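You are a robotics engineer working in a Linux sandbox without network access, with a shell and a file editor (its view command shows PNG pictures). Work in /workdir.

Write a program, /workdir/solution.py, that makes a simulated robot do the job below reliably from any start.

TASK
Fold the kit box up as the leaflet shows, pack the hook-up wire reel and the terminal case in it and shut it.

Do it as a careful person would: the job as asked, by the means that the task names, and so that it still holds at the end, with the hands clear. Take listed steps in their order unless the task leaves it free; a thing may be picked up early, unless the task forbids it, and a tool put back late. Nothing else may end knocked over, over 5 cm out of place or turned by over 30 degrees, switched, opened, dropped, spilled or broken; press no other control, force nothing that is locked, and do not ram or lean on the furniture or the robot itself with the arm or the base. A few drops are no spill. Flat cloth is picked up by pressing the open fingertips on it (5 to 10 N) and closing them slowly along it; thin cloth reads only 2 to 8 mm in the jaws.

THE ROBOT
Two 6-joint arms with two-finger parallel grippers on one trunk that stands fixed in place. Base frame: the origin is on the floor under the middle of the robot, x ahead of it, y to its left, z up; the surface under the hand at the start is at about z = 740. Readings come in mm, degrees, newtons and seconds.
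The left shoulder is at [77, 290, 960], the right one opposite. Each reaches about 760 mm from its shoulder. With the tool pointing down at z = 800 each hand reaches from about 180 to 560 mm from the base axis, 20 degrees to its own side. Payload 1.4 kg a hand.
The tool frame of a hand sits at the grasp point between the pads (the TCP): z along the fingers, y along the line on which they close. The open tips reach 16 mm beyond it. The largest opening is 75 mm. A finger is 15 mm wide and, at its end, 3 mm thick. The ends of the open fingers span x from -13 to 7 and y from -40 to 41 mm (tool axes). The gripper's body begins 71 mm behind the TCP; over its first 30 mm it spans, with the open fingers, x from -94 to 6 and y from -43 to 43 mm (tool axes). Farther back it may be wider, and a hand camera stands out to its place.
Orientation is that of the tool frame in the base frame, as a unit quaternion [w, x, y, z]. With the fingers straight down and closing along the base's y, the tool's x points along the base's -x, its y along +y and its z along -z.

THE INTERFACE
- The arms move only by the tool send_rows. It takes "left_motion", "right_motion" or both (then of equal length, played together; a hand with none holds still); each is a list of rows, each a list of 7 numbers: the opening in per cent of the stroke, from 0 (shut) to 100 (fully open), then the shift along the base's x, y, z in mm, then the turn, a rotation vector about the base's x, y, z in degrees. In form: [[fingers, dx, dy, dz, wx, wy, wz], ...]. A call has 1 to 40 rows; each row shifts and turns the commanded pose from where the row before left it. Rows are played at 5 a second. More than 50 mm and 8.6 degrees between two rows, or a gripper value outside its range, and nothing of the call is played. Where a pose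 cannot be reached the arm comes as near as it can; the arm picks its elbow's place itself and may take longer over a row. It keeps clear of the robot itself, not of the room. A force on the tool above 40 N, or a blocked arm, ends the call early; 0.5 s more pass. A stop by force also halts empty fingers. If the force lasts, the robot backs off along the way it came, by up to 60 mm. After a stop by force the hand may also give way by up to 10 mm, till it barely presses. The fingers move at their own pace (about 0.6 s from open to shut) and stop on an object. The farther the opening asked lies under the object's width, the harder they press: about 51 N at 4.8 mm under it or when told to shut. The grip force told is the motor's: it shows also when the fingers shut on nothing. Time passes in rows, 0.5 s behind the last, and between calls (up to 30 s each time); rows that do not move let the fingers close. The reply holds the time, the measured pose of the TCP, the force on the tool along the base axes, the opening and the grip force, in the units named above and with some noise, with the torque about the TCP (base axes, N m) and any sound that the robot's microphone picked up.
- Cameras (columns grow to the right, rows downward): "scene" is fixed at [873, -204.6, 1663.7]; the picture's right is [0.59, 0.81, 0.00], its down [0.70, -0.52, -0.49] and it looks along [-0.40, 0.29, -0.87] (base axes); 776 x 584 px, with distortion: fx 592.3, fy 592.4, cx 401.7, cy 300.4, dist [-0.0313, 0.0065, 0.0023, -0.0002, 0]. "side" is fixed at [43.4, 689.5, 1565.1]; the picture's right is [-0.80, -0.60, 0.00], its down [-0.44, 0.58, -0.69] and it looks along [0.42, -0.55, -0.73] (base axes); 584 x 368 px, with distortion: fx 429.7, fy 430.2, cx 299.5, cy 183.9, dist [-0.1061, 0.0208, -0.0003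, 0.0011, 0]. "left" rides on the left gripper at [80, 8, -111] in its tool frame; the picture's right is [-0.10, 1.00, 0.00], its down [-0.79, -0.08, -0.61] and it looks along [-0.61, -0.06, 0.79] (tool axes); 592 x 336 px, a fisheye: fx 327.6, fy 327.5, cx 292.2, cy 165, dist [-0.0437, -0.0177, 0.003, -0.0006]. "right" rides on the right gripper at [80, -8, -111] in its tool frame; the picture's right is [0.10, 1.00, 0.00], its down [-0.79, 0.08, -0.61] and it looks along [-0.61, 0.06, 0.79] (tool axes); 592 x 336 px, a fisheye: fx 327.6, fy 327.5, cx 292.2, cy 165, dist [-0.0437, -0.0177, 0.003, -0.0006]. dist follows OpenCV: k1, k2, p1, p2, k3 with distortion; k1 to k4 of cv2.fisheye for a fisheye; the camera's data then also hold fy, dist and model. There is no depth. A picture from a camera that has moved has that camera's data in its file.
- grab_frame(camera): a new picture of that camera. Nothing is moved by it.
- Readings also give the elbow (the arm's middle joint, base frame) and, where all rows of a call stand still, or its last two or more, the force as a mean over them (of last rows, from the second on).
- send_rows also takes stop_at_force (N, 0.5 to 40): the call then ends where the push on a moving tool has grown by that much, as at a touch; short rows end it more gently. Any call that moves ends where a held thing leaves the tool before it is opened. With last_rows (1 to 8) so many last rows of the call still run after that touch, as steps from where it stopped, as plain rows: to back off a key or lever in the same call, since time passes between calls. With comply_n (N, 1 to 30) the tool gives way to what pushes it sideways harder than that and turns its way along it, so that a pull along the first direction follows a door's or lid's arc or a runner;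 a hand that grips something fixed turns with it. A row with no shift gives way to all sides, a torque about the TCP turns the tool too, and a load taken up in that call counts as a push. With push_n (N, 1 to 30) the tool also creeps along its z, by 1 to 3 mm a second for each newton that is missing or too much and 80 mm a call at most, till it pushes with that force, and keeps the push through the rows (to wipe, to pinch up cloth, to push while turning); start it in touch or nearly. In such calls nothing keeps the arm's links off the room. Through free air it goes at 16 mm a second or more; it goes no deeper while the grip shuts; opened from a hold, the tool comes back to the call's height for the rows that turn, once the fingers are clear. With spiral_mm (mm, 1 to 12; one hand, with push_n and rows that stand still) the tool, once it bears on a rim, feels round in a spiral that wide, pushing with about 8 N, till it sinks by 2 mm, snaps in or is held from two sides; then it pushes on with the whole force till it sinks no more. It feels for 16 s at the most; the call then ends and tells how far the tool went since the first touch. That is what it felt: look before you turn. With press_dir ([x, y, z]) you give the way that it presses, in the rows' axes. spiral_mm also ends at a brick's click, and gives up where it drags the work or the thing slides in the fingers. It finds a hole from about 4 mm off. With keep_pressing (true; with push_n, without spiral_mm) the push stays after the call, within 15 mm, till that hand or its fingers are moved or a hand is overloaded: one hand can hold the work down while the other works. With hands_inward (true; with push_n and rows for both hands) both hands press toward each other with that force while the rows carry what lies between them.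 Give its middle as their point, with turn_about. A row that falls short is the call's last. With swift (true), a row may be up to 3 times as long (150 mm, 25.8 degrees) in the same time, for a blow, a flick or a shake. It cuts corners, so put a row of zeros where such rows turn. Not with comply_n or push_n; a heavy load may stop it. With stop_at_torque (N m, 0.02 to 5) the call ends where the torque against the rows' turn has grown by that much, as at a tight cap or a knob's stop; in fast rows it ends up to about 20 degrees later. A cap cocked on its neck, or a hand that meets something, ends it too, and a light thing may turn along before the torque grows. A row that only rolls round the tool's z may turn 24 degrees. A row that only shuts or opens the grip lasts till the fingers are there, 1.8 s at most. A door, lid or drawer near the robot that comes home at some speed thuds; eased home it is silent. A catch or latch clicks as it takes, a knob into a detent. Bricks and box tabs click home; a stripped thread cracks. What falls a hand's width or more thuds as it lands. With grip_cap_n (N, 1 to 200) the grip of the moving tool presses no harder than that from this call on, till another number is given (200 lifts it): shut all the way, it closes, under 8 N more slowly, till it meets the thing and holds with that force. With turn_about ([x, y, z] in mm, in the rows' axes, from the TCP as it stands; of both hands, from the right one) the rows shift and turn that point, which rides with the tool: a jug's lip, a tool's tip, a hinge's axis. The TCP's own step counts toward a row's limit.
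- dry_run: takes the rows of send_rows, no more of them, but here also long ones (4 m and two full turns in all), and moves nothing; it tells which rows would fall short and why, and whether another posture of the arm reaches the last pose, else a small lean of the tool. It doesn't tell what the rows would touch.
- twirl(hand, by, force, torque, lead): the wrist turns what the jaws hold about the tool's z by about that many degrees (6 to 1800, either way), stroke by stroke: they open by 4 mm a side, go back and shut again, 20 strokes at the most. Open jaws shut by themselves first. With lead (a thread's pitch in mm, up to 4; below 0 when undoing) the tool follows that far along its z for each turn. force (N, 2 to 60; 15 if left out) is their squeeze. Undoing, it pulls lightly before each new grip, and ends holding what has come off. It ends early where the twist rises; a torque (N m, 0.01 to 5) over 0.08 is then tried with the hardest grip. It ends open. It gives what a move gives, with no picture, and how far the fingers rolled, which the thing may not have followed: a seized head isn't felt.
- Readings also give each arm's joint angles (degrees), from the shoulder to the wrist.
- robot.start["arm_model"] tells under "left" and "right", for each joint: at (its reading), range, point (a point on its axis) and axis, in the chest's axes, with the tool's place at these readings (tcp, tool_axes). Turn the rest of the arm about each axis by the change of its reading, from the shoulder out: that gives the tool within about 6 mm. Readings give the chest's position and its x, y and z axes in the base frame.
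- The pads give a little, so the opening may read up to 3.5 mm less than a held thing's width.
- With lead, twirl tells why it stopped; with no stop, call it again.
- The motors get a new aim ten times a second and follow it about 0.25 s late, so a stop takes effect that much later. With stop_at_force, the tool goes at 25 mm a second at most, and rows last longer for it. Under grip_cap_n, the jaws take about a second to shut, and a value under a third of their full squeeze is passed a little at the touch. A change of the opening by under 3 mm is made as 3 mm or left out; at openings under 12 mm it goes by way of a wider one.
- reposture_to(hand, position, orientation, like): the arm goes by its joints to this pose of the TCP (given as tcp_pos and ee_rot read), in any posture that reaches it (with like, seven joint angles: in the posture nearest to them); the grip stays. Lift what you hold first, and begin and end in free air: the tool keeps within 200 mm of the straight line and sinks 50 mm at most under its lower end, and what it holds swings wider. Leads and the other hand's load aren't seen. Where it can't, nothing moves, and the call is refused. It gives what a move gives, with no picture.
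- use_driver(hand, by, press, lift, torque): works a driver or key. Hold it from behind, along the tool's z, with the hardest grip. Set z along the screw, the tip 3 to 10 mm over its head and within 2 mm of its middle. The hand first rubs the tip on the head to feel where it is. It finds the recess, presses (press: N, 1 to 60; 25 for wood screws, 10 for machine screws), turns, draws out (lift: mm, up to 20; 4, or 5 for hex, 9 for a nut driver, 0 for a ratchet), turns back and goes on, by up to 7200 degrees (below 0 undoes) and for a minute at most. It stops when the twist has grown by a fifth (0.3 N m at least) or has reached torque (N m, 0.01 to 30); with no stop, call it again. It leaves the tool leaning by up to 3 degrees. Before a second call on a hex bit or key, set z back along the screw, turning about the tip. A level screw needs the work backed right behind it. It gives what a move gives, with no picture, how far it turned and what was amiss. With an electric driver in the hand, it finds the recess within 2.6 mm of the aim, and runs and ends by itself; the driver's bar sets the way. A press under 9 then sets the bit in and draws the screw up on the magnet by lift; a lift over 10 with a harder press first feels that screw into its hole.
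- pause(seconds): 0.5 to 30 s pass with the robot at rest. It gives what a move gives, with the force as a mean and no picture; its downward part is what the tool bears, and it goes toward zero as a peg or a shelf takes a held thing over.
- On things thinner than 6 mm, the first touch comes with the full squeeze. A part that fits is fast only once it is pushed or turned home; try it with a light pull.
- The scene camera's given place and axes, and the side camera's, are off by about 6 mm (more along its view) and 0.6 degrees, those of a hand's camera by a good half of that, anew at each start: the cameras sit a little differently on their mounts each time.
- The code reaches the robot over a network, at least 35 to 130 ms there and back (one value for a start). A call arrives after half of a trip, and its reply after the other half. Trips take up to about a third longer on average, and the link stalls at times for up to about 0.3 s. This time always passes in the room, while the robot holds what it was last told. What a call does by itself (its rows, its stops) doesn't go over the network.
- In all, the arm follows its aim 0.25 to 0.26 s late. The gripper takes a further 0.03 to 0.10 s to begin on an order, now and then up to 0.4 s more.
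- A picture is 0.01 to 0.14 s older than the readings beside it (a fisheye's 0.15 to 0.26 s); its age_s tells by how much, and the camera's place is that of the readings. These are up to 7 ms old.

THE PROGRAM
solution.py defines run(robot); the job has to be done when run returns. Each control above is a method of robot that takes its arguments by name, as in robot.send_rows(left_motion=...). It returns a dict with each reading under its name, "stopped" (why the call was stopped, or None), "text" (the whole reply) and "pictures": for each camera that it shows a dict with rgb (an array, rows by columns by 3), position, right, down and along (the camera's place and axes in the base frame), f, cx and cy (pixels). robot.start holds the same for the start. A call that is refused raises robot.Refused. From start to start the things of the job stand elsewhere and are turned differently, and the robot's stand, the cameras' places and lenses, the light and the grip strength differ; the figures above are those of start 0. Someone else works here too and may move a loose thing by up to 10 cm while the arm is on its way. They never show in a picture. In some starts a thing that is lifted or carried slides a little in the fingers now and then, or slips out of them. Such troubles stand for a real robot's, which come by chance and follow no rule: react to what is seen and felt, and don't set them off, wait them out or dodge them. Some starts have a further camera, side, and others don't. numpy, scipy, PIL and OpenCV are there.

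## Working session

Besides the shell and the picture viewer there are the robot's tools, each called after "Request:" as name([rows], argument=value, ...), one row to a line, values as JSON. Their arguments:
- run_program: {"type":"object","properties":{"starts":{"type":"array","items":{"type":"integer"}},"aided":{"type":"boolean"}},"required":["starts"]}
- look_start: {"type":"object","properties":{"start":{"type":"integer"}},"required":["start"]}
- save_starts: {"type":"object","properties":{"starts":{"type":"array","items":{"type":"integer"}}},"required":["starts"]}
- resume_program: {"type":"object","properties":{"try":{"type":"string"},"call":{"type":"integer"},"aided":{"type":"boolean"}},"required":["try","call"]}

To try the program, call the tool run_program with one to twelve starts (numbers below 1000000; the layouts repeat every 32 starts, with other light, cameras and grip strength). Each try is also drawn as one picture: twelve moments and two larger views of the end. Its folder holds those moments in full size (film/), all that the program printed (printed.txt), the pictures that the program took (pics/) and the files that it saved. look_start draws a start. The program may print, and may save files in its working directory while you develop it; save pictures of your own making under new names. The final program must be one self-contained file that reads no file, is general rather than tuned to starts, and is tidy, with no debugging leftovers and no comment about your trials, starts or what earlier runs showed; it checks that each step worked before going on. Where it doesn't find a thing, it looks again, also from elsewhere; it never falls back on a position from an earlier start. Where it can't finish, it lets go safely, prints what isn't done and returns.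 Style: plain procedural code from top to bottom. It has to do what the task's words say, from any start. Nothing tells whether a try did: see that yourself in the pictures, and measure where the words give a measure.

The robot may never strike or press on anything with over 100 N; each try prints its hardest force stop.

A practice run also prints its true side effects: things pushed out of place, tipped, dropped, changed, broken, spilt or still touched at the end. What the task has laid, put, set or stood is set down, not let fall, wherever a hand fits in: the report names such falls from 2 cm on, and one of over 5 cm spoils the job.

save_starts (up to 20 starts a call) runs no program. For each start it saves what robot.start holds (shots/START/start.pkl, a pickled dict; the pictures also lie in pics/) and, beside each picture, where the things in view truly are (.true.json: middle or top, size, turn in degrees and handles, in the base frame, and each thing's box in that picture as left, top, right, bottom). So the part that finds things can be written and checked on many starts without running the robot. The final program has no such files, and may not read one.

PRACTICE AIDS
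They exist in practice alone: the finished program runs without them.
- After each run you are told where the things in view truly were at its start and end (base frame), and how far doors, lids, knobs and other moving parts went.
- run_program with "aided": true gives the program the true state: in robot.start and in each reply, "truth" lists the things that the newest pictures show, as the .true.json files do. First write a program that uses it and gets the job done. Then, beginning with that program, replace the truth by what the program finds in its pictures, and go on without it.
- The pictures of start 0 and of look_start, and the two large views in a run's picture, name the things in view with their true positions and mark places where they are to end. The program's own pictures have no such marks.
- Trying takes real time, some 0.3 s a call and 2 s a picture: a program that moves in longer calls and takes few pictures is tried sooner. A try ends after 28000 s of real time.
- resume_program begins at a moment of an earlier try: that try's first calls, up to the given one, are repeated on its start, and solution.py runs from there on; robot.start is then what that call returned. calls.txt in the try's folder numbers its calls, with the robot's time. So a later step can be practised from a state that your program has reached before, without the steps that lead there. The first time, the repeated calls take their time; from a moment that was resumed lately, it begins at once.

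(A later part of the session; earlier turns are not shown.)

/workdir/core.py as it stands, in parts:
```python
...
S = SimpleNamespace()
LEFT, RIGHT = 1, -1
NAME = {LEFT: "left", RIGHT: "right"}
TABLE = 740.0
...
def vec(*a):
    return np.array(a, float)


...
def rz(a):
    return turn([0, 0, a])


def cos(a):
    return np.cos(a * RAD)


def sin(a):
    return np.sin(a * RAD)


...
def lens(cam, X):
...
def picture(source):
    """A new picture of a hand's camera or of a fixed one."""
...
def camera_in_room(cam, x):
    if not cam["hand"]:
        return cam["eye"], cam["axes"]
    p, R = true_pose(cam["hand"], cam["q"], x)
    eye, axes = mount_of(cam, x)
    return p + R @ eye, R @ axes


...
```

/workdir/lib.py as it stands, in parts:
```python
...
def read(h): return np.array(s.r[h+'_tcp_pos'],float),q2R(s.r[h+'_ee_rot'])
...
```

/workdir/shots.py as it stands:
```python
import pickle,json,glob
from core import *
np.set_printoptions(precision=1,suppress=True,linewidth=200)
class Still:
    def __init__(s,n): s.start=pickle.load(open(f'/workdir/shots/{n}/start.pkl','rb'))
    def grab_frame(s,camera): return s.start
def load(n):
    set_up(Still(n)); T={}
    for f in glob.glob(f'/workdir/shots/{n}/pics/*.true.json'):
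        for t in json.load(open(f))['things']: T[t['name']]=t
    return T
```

View /workdir/v.png

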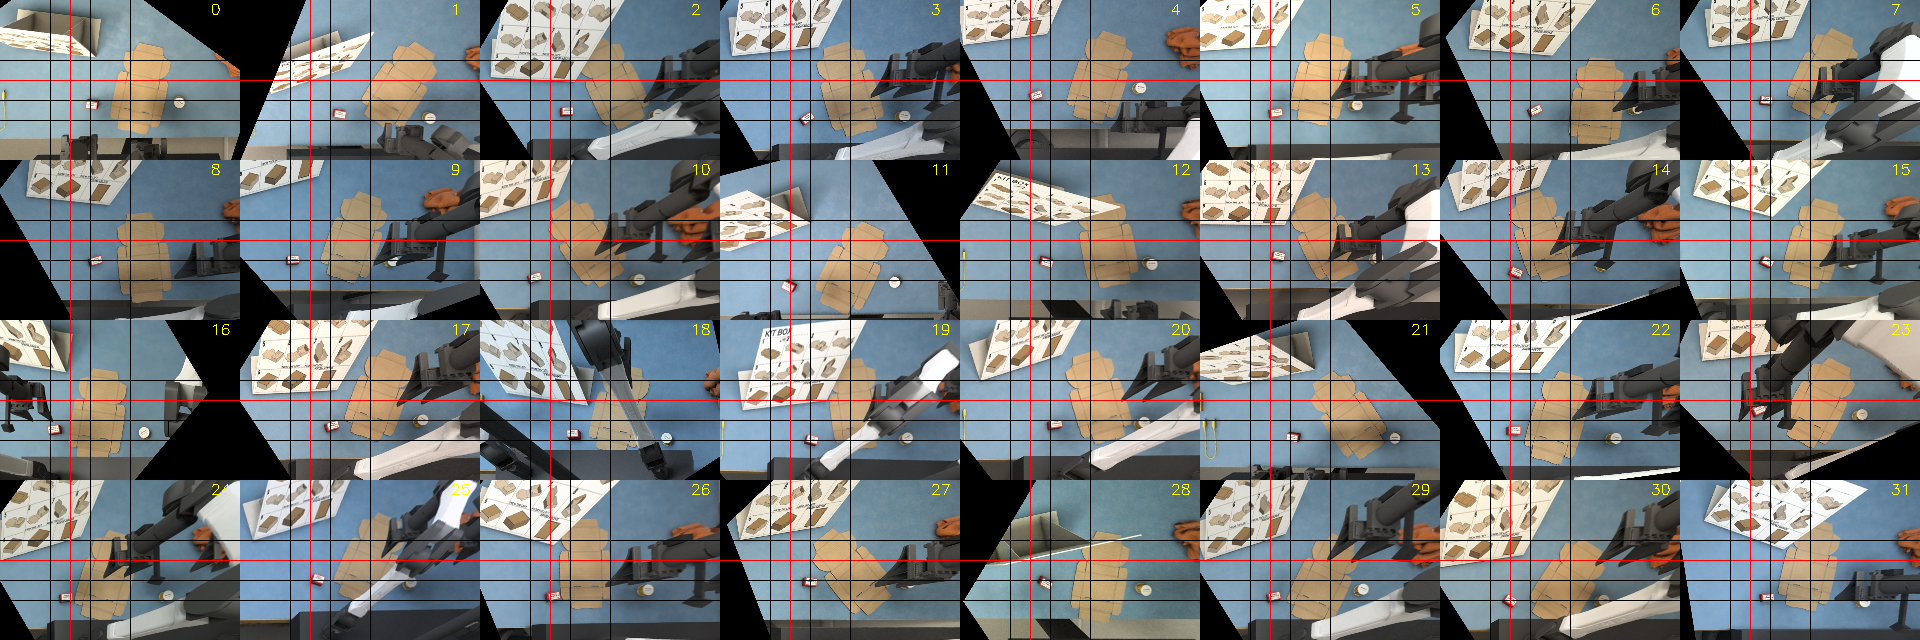

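```bash
cd /workdir
cat > stands.py <<'E'
from shots import *
import pickle
def ev(cam):
    r,g,b=np.moveaxis(cam['soft'],2,0); warm=(r-b)/(r+b+10)
    blue=(warm<-0.06)&(g>1.05*r); white=(~blue)&(np.minimum(r,b)>110)&(warm<0.13)
    return np.float32(white)-np.float32(blue)
def face(s,t): return np.c_[t*sin(30.7),s,t*cos(30.7)]
s,t=[a.ravel() for a in np.meshgrid(np.linspace(6,405,14),[5,15,40,90,150,200,250,287])]
IN=face(s,t)
OUT=np.r_[face(np.full(12,-8.),np.linspace(0,290,12)),np.c_[np.full(20,-10.),np.linspace(0,410,20),np.zeros(20)]]
def score(cams,poses):
    tot=0
    for cam,E in cams:
        for P,sg in ((IN,1),(OUT,-1.5)):
            c,s_=cos(poses[:,2:3]),sin(poses[:,2:3])
            X=np.dstack([poses[:,:1]+c*P[:,0]-s_*P[:,1],poses[:,1:2]+s_*P[:,0]+c*P[:,1],np.broadcast_to(TABLE+P[:,2],(len(poses),len(P)))])
            L=(X-cam['eye'])@cam['axes']; px=np.float32(lens(cam,L)); px[L[...,2]<0.5*np.linalg.norm(L,axis=2)]=-9
            tot=tot+sg*cv2.remap(E,px,None,cv2.INTER_LINEAR).sum(1)
    return tot
out={}; ims=[]
for n in range(32):
    load(n); cams=[picture(c) for c in ('scene','side')]
    cams=[(c,ev(c)) for c in cams]
    best=vec(600,230,0)
    for span,step in (((180,180,25),(15,15,5)),((20,20,6),(4,4,1.5))):
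        G=np.stack(np.meshgrid(*[b+np.arange(-a,a+.1,d) for b,a,d in zip(best,span,step)]),-1).reshape(-1,3)
        sc=score(cams,G); best=G[sc.argmax()]
    out[n]=best; print(n,best,round(sc.max()),end='; ')
    c=cams[0][0]; im=np.ascontiguousarray(c['rgb'][...,::-1])
    Q=face(vec(0,411,411,0),vec(0,0,293,293))@rz(best[2]).T+[*best[:2],TABLE]
    cv2.polylines(im,[np.int32(lens(c,(Q-c['eye'])@c['axes']))],True,(0,0,255),2); ims.append(cv2.resize(im,(240,180),interpolation=cv2.INTER_AREA))
pickle.dump(out,open('stands.pkl','wb'))
cv2.imwrite('v.png',np.vstack([np.hstack(ims[i:i+8]) for i in range(0,32,8)]))
E
time python3 stands.py
```

```text
0 [619. 160.  -5.] 224; 1 [569.   85.   18.5] 238; 2 [476.  177.   -3.5] 244; 3 [656. 159.   5.] 264; 4 [723. 216.   7.] 279; 5 [656.  235.    3.5] 217; 6 [615.  88.  -5.] 253; 7 [705.  84.   5.] 278; 8 [667.   92.   -6.5] 263; 9 [800. 259.  11.] 212; 10 [716. 261.  15.] 253; 11 [581.  185.   18.5] 227; 12 [566. 177. -15.] 241; 13 [562.  231.   -1.5] 244; 14 [769.  148.   16.5] 207; 15 [599.  150.  -16.5] 253; 16 [626. 312. -10.] 225; 17 [543. 167.   2.] 264; 18 [465.  107.  -11.5] 213; 19 [503.  106.    6.5] 252; 20 [721. 135.  18.] 269; 21 [649.  60.  10.] 242; 22 [637.  152.   -1.5] 270; 23 [735. 114.   5.] 242; 24 [615.  193.   16.5] 228; 25 [724.  170.   16.5] 275; 26 [566. 245. -15.] 270; 27 [656.  107.    8.5] 221; 28 [536. 133.  10.] 188; 29 [633.  197.   18.5] 260; 30 [517.  234.    8.5] 269; 31 [551. 109. -20.] 248; 
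real	0m15.495s
user	0m11.515s
sys	0m1.883s
```

View /workdir/v.png

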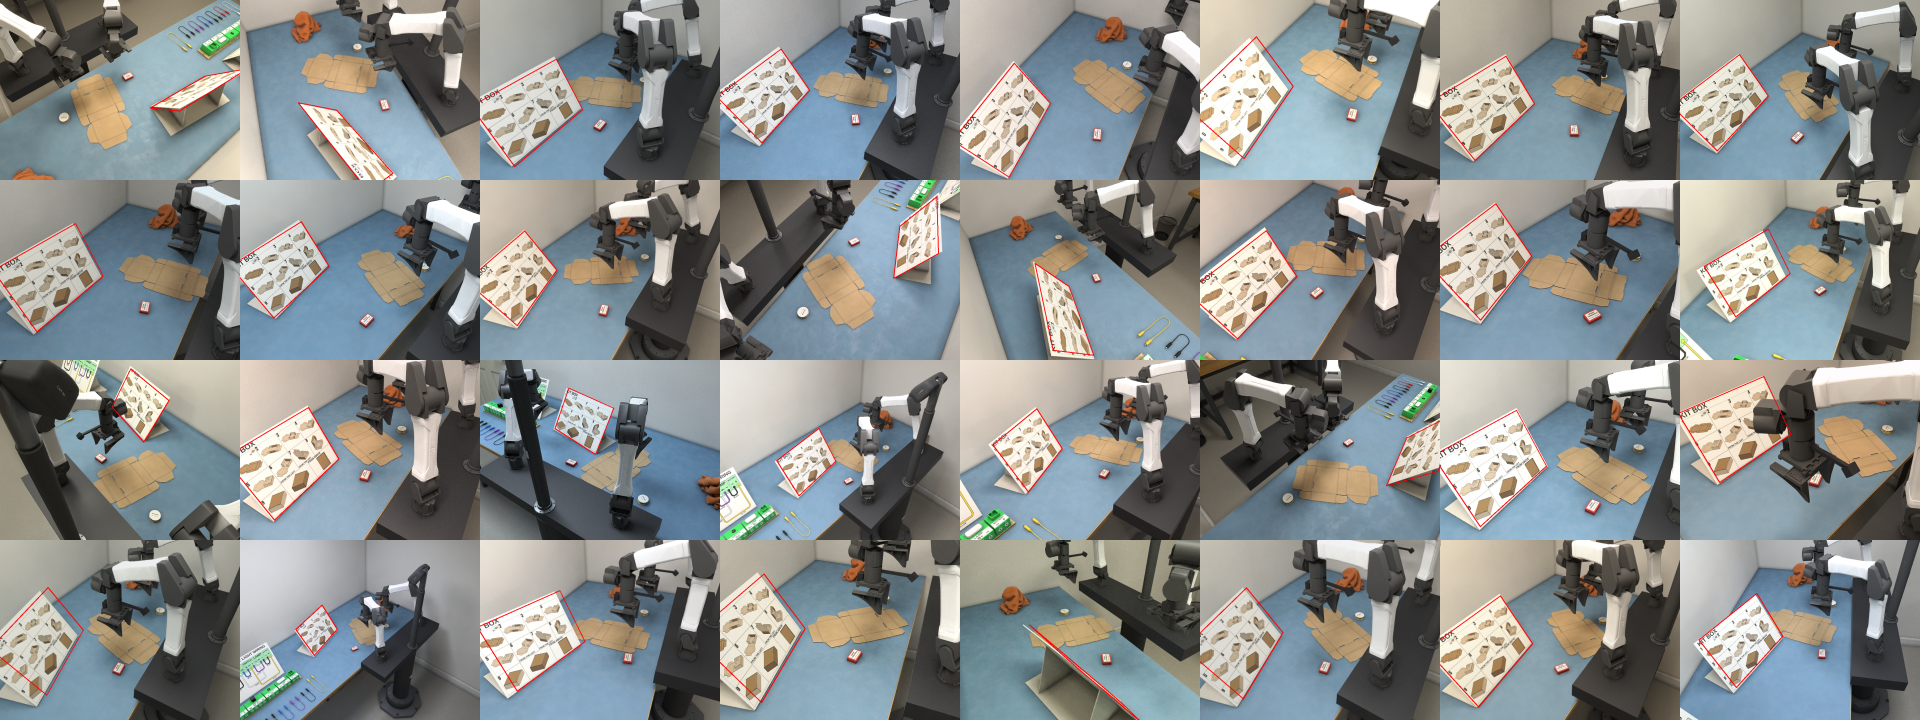

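```bash
cd /workdir && for r in 030 033 034; do python3 -c "
import re,glob
t=open(glob.glob('runs/${r}_*/out.txt')[0]).read().replace('\n      T',' T'); t=re.sub(r'\[ +','[',t); t=re.sub(r' +',' ',t)
print('\n'.join(l[:210] for l in t.split('\n')))"; done
```

```text
[168] pinched l: tip[-165.8 293.2 191. ] lag[0.2 0.2 1. ] F[-1.3 -0.1 0.1] w75.0 r: tip[-43.9 -81.9 12.6] lag[-1.9 0.4 -1.4] F[-0.9 -0.4 2.2] w2.2 T lbe=84.5 lfe=83.1 ls=85.1 rbe=85.5 rfe=85.7 rs=86.7 box=(428.
[170] 10 l: tip[-165.7 293.2 191.1] lag[0.3 0.2 1.1] F[-1.2 -0.6 -1.1] w75.0 r: tip[-45.7 -83.2 16.5] lag[-1.2 -0.9 -1.6] F[0.9 -0.7 10.1] w2.2 T bw=-0.8 fw=9.9 box=(427.0, -4.0, 753.0, -5.0, 10)
[172] 25 l: tip[-165.6 293.3 191.2] lag[0.4 0.3 1.2] F[-0.1 -0.3 -1.2] w75.0 r: tip[-48.6 -82.6 21.3] lag[1. -0.3 -2. ] F[1.7 0.7 9.3] w2.2 T fw=24.9 box=(422.0, -4.0, 769.0, -5.0, 25)
[174] 45 l: tip[-165.5 293.3 191.3] lag[0.5 0.3 1.3] F[-0.7 -0.2 -0.7] w75.0 r: tip[-54.3 -81.9 27. ] lag[3.8 0.4 -0.7] F[1.7 0.3 7.9] w2.2 T fw=45.0 rfe=85.0 box=(409.0, -3.0, 788.0, -5.0, 45)
[176] back l: tip[-165.3 293.4 191.6] lag[0.7 0.4 1.6] F[-0.5 -0.2 -1.1] w75.0 r: tip[-45.1 -81.9 13.1] lag[-3.1 0.4 -0.9] F[-2.9 -1.6 3.9] w2.2 T bw=0.1 fw=19.8 lfe=82.3 box=(427.0, -4.0, 742.0, -4.0, 0)
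[178] open l: tip[-165.3 293.5 191.7] lag[0.7 0.5 1.7] F[-0.3 -0.3 -1. ] w75.0 r: tip[-42.9 -87.8 121.7] lag[-0.9 0.6 -2.3] F[-0.3 0.7 -0.7] w26.0 T box=(427.0, -4.0, 741.0, -4.0, 0)
== checkpoint tip_front call 179 t=286.3 cpu=1

[190] (88, 8, 8, 2.7, 26) l: tip[-76.1 24. 80.2] lag[0.8 2. -1. ] F[-4.1 -0.2 0.3] w25.4 T fw=90.6 iw=8.0 lbe=84.5 lfe=90.9 ls=82.6 rbe=85.4 rfe=90.4 rs=85.4 wt=10.3 box=(450.0, -3.0, 741.0, 0.0, 0)
[192] (90, 35, 12, 4.2) l: tip[-67.8 22.6 69.6] lag[1.5 0.6 -0.5] F[-3.3 0.3 2.7] w51.8 T iw=13.6 lfe=94.5 rfe=98.3 wt=38.1
[194] (90, 75, 12, 4.2) l: tip[-61.3 21.6 59.9] lag[-4.6 -0.4 10.9] F[-7.5 3.1 13.8] w51.8 T iw=11.0 lfe=97.7 ls=83.5 wt=57.9
[196] (90, 92, 14, 4.5) l: tip[-60.8 22.7 36.7] lag[-4.6 0.7 -2.1] F[1. -0.3 5.6] w52.1 T fw=89.4 iw=18.1 lfe=92.0 ls=90.3 rfe=92.1 rs=90.3 wt=97.9
[198] (90, 93, 30, 4.5, 48) l: tip[-63.3 22.6 31.5] lag[-5.8 0.6 -0.9] F[-0.1 -0.1 6.1] w49.3 T iw=32.9 lfe=91.1 box=(450.0, -2.0, 741.0, 0.0, 0)
[200] (90, 93, 50, 4.5, 40) l: tip[-65.8 21.8 26.4] lag[-5.4 -0.2 -0.1] F[1.2 1. 4.4] w39.7 T iw=50.1 lfe=89.9 rfe=90.4
== checkpoint roll call 203 t=326.2 cpu=1
[204] !! ['stopped in row 10 (left hand): the held thing left the tool; the commanded pose is now the measured one']
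[204] deep l: tip[-55.7 12.2 10.4] lag[0. 0. 0.] F[-0.5 1.3 1.4] w33.8 r: tip[-173. -298.4 189.2] lag[-0.6 0.9 -0.8] F[0.9 0.1 -0.3] w74.4 T fw=88.5 iw=53.5 rfe=89.5 wt=97.2 box=(453.0, -15.0, 741.0, 4.0, 0)
[206] squeezed l: tip[-62. 12.7 10.9] lag[1. 2.7 -3.1] F[0.9 -1.5 -1.3] w8.7 r: tip[-172.7 -297.9 189.2] lag[-0.3 1.5 -0.8] F[0.4 0.8 -0.1] w74.4 T fw=90.0 iw=110.3 lbe=83.7 ls=88.8 rbe=84.7 rs=89.0 wt=69.8 box
[208] capped l: tip[-62.1 12.6 11. ] lag[0.9 2.6 -3. ] F[1.5 -1.5 -1.1] w8.7 r: tip[-172.7 -297.9 189.2] lag[-0.3 1.5 -0.8] F[-0. 0.8 0.8] w74.4 T 
[210] down10 l: tip[-63.8 11.8 10.2] lag[-0.8 1.8 -3.8] F[1.8 -0.5 8.3] w8.7 r: tip[-172.7 -297.9 189.2] lag[-0.3 1.5 -0.8] F[0.7 0.7 0.9] w74.4 T box=(454.0, -20.0, 742.0, 0.0, 0)
[212] down20 r: tip[-172.7 -297.9 189.2] lag[-0.3 1.5 -0.8] F[-0.3 0.2 -0.2] w74.4 T iw=109.6 wt=70.6 box=(454.0, -20.0, 742.0, 0.0, 1)
[214] down30 r: tip[-172.7 -297.9 189.2] lag[-0.3 1.5 -0.8] F[-0.5 -0.1 0.2] w74.4 T iw=106.4 wt=73.9
[218] free l: tip[-62.9 12.2 108.2] lag[0.1 2.2 -1.8] F[-0.1 -0.1 -0.1] w29.8 r: tip[-172.8 -297.9 189.1] lag[-0.4 1.5 -0.9] F[0.6 0.2 -0.9] w74.4 T iw=103.2 wt=75.7 box=(454.0, -19.0, 742.0, 0.0, 0)
== checkpoint lock call 219 t=344.3 cpu=2

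 T fw=89.6 iw=103.2 lbe=83.7 lfe=89.6 ls=88.7 rbe=84.7 rfe=89.6 rs=89.0 wt=75.7 box=(454.0, -19.0, 742.0, 0.0, 0)
== checkpoint fixb call 220 t=344.3 cpu=1
[223] !! ['heard: click, click']
[223] l: tip[-60.7 1.5 52.7] lag[0.3 1.5 0.7] F[0.4 -1.2 13.1] w0.0 T iw=97.1 wt=82.0
[225] l: tip[-60.9 1.8 51.6] lag[0.1 1.8 -0.4] F[1.5 -0.7 22.8] w0.0 T iw=89.6 wt=89.5
[227] l: tip[-63.8 3.6 47.1] lag[-2.8 3.6 -4.9] F[-0.4 -0.3 29.8] w0.0 T 
[229] !! ['stopped in row 3 (left hand): the arm was blocked (hand on something outside); the commanded pose is now the measured one']
[229] l: tip[-66.7 3.6 52.3] lag[0. 0. 0.] F[0.1 -0.2 0.3] w0.0 T iw=88.7 wt=90.4 box=(453.0, -20.0, 742.0, 0.0, 0) T 
== checkpoint click call 232 t=356.4 cpu=1
[239] look r 121/221 box [346.6 1. -0.1] err [0.6 -1. -0.1] wt=76~0/90.4 iw=103~0/88.8
== checkpoint near call 239 t=374.1 cpu=1
[243] pinched r: tip[44.1 -76.9 14. ] lag[2.1 4.6 -4. ] F[-0. 0.1 0.8] w2.2 T box=(346.0, 6.0, 742.0, 0.0, 0)
[245] 10 r: tip[47.2 -75.8 18.1] lag[2. 5.7 -3.9] F[-0.9 0.5 12.8] w2.2 T bw=10.3 rs=90.1 box=(347.0, 6.0, 753.0, 0.0, 10)
y", line 113, in tip_back
 st(h,'up',*[tipped(a,0,10,.3) for a in np.linspace(10,angle,7)[1:]],spin=4)
 ~~^^^^^^^^^^^^^^^^^^^^^^^^^^^^^^^^^^^^^^^^^^^^^^^^^^^^^^^^^^^^^^^^^^^^^^^^^
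 File "/workdir/exp.py", line 8, in st
 task.move({h:list(w)},rest=1,**k); task.probe(tag)
 ~~~~~~~~~^^^^^^^^^^^^^^^^^^^^^^^^
 File "/workdir/core.py", line 308, in move
 step = {h: rows_to(h, a[0] + (b[0] - a[0]) * t, turn(turn_of(b[1] @ a[1].T) * t) @ a[1],
 ~~~~~~~^^^^^^^^^^^^^^^^^^^^^^^^^^^^^^^^^^^^^^^^^^^^^^^^^^^^^^^^^^^^^^^^^^^^^^
 a[2] + (b[2] - a[2]) * t, a[3] + (b[3] - a[3]) * t) for h, (a, b) in legs.items()}
 ^^^^^^^^^^^^^^^^^^^^^^^^^^^^^^^^^^^^^^^^^^^^^^^^^^^
 File "/workdir/core.py", line 287, in rows_to
 raise GiveUp(f"the {NAME[h]} hand can't reach {p.round()}")
core.GiveUp: the right hand can't reach [415. -81. 771.]
```

```bash
cd /workdir && cat > it.py <<'E'
from shots import *
ims=[]
for n in range(32):
    T=load(n)
    for h,name in ((LEFT,'terminal case'),(RIGHT,'hook-up wire reel')):
        c=picture(h); eye,axes=camera_in_room(c,S.x); p=T[name]['centre']
        X,Y=np.meshgrid(p[0]+np.arange(60,-60,-1.),p[1]+np.arange(60,-60,-1.),indexing='ij')
        px=np.float32(lens(c,(np.dstack([X,Y,np.full(X.shape,758)])-eye)@axes))
        ims.append(cv2.remap(c['rgb'],px,None,cv2.INTER_LINEAR)[...,::-1])
cv2.imwrite('v.png',np.vstack([np.hstack(ims[i:i+16]) for i in range(0,64,16)]))
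E
python3 it.py
```

```text
(no output)
```

View /workdir/v.png

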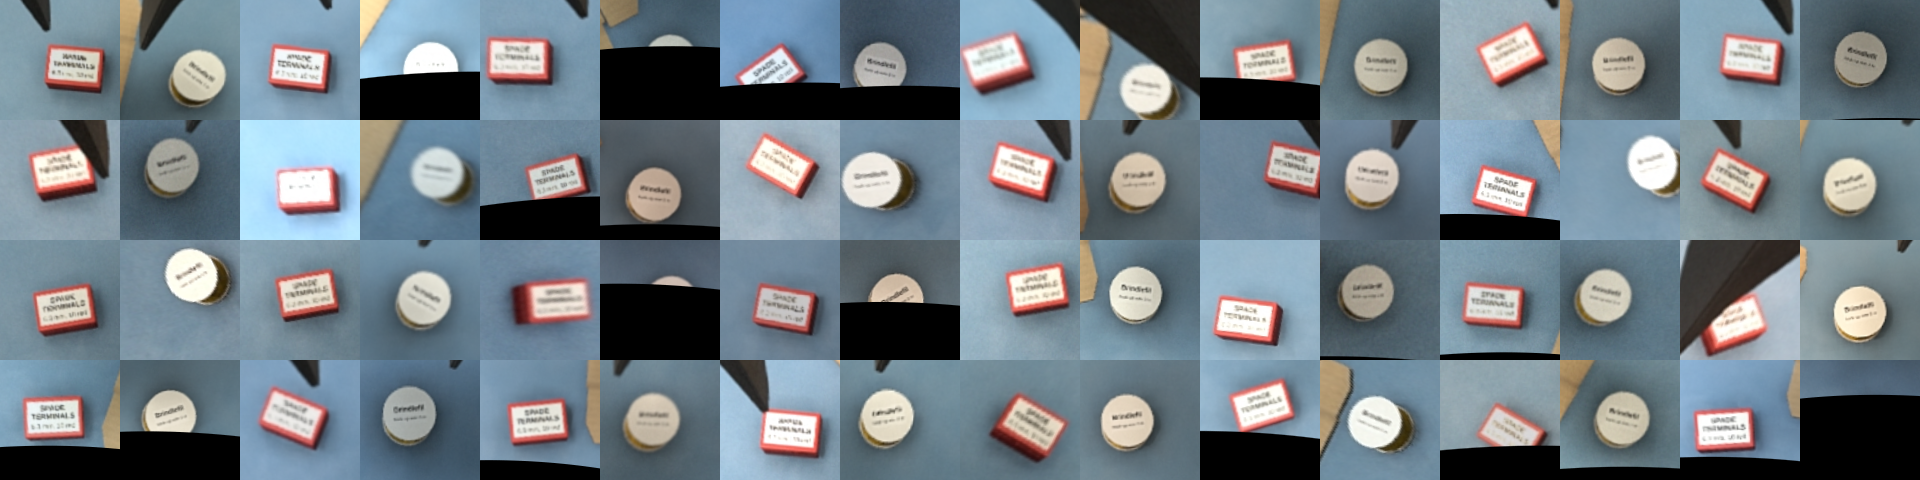

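```bash
cd /workdir && python3 -c "
import glob,cv2,numpy as np
np.set_printoptions(precision=2,suppress=True,linewidth=200)
for f in sorted(glob.glob('runs/017_*/pics/*left.png')+glob.glob('runs/024_*/pics/*left.png')+glob.glob('runs/040_*/pics/*left.png'))[::2]:
    im=cv2.blur(cv2.imread(f)[...,::-1].astype(np.float32),(3,3)).reshape(-1,3); r,g,b=im.T; w=(r-b)/(r+b+10)
    t=np.median(im[(w<-0.08)&(g>60)],0); c=np.median(im[(w>0.13)&(g>60)],0)
    print(f[5:8],f[-12:],t,t/t[1],c,c/c[1])
from shots import *
R=[]
for n in range(32):
    T=load(n); b=T['kit box']
    for h in NAME:
        c=picture(h); eye,axes=camera_in_room(c,S.x)
        X=np.stack(np.meshgrid(np.arange(260,700,10.),np.arange(-400,400,10.),TABLE),-1).reshape(-1,3)
        px=np.int32(lens(c,(X-eye)@axes)); ok=(px>=0).all(1)&(px<[592,336]).all(1); P=c['soft'][px[ok,1],px[ok,0]]
        P=P[P.max(1)>70]; w=(P[:,0]-P[:,2])/(P[:,0]+P[:,2]+10)
        t=np.median(P[w<np.percentile(w,35)],0); k=P[(w>0.1)&(P[:,1]>0.66*P[:,0])]; k=np.median(k,0) if len(k)>30 else t*np.nan
        R.append([*(t/t[1])[[0,2]],t[1],*(k/k[1]/(t/t[1]))[[0,2]],k[1]/t[1]])
np.set_printoptions(precision=2); print(np.nanpercentile(R,[0,5,50,95,100],axis=0))
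"
```

```text
017 000_left.png [124.11 151.11 163.89] [0.82 1.   1.08] [158.78 131.67  92.22] [1.21 1.   0.7 ]
017 005_left.png [116.11 144.89 157.11] [0.8  1.   1.08] [188.67 158.56 111.56] [1.19 1.   0.7 ]
017 010_left.png [107.11 133.44 144.56] [0.8  1.   1.08] [165.22 137.33  96.  ] [1.2 1.  0.7]
017 031_left.png [131.33 160.11 173.33] [0.82 1.   1.08] [181.44 151.44 106.89] [1.2  1.   0.71]
017 044_left.png [126.33 152.22 163.89] [0.83 1.   1.08] [170.67 141.78  99.89] [1.2 1.  0.7]
017 055_left.png [120.89 149.33 161.56] [0.81 1.   1.08] [192.22 160.89 114.11] [1.19 1.   0.71]
024 027_left.png [130.33 159.   171.89] [0.82 1.   1.08] [181.22 151.67 106.89] [1.19 1.   0.7 ]
024 040_left.png [120.78 148.   159.78] [0.82 1.   1.08] [166.33 138.44  97.  ] [1.2 1.  0.7]
024 052_left.png [124.22 151.78 163.78] [0.82 1.   1.08] [191.11 158.33 112.56] [1.21 1.   0.71]
024 133_left.png [123.44 152.   164.78] [0.81 1.   1.08] [145.72 116.33  81.33] [1.25 1.   0.7 ]
024 145_left.png [101.33 126.33 137.67] [0.8  1.   1.09] [185.22 153.78 109.44] [1.2  1.   0.71]
040 291_left.png [143.89 174.67 188.89] [0.82 1.   1.08] [157.11 123.89  85.11] [1.27 1.   0.69]
040 368_left.png [134.78 164.56 178.44] [0.82 1.   1.08] [142.44 111.44  76.89] [1.28 1.   0.69]
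[[  0.72   1.04  97.95   1.36   0.64   0.93]
 [  0.75   1.06 109.46   1.45   0.64   1.05]
 [  0.8    1.11 135.47   1.49   0.66   1.15]
 [  0.86   1.2  164.58   1.51   0.67   1.32]
 [  0.92   1.27 234.56   1.52   0.7    1.38]]
```

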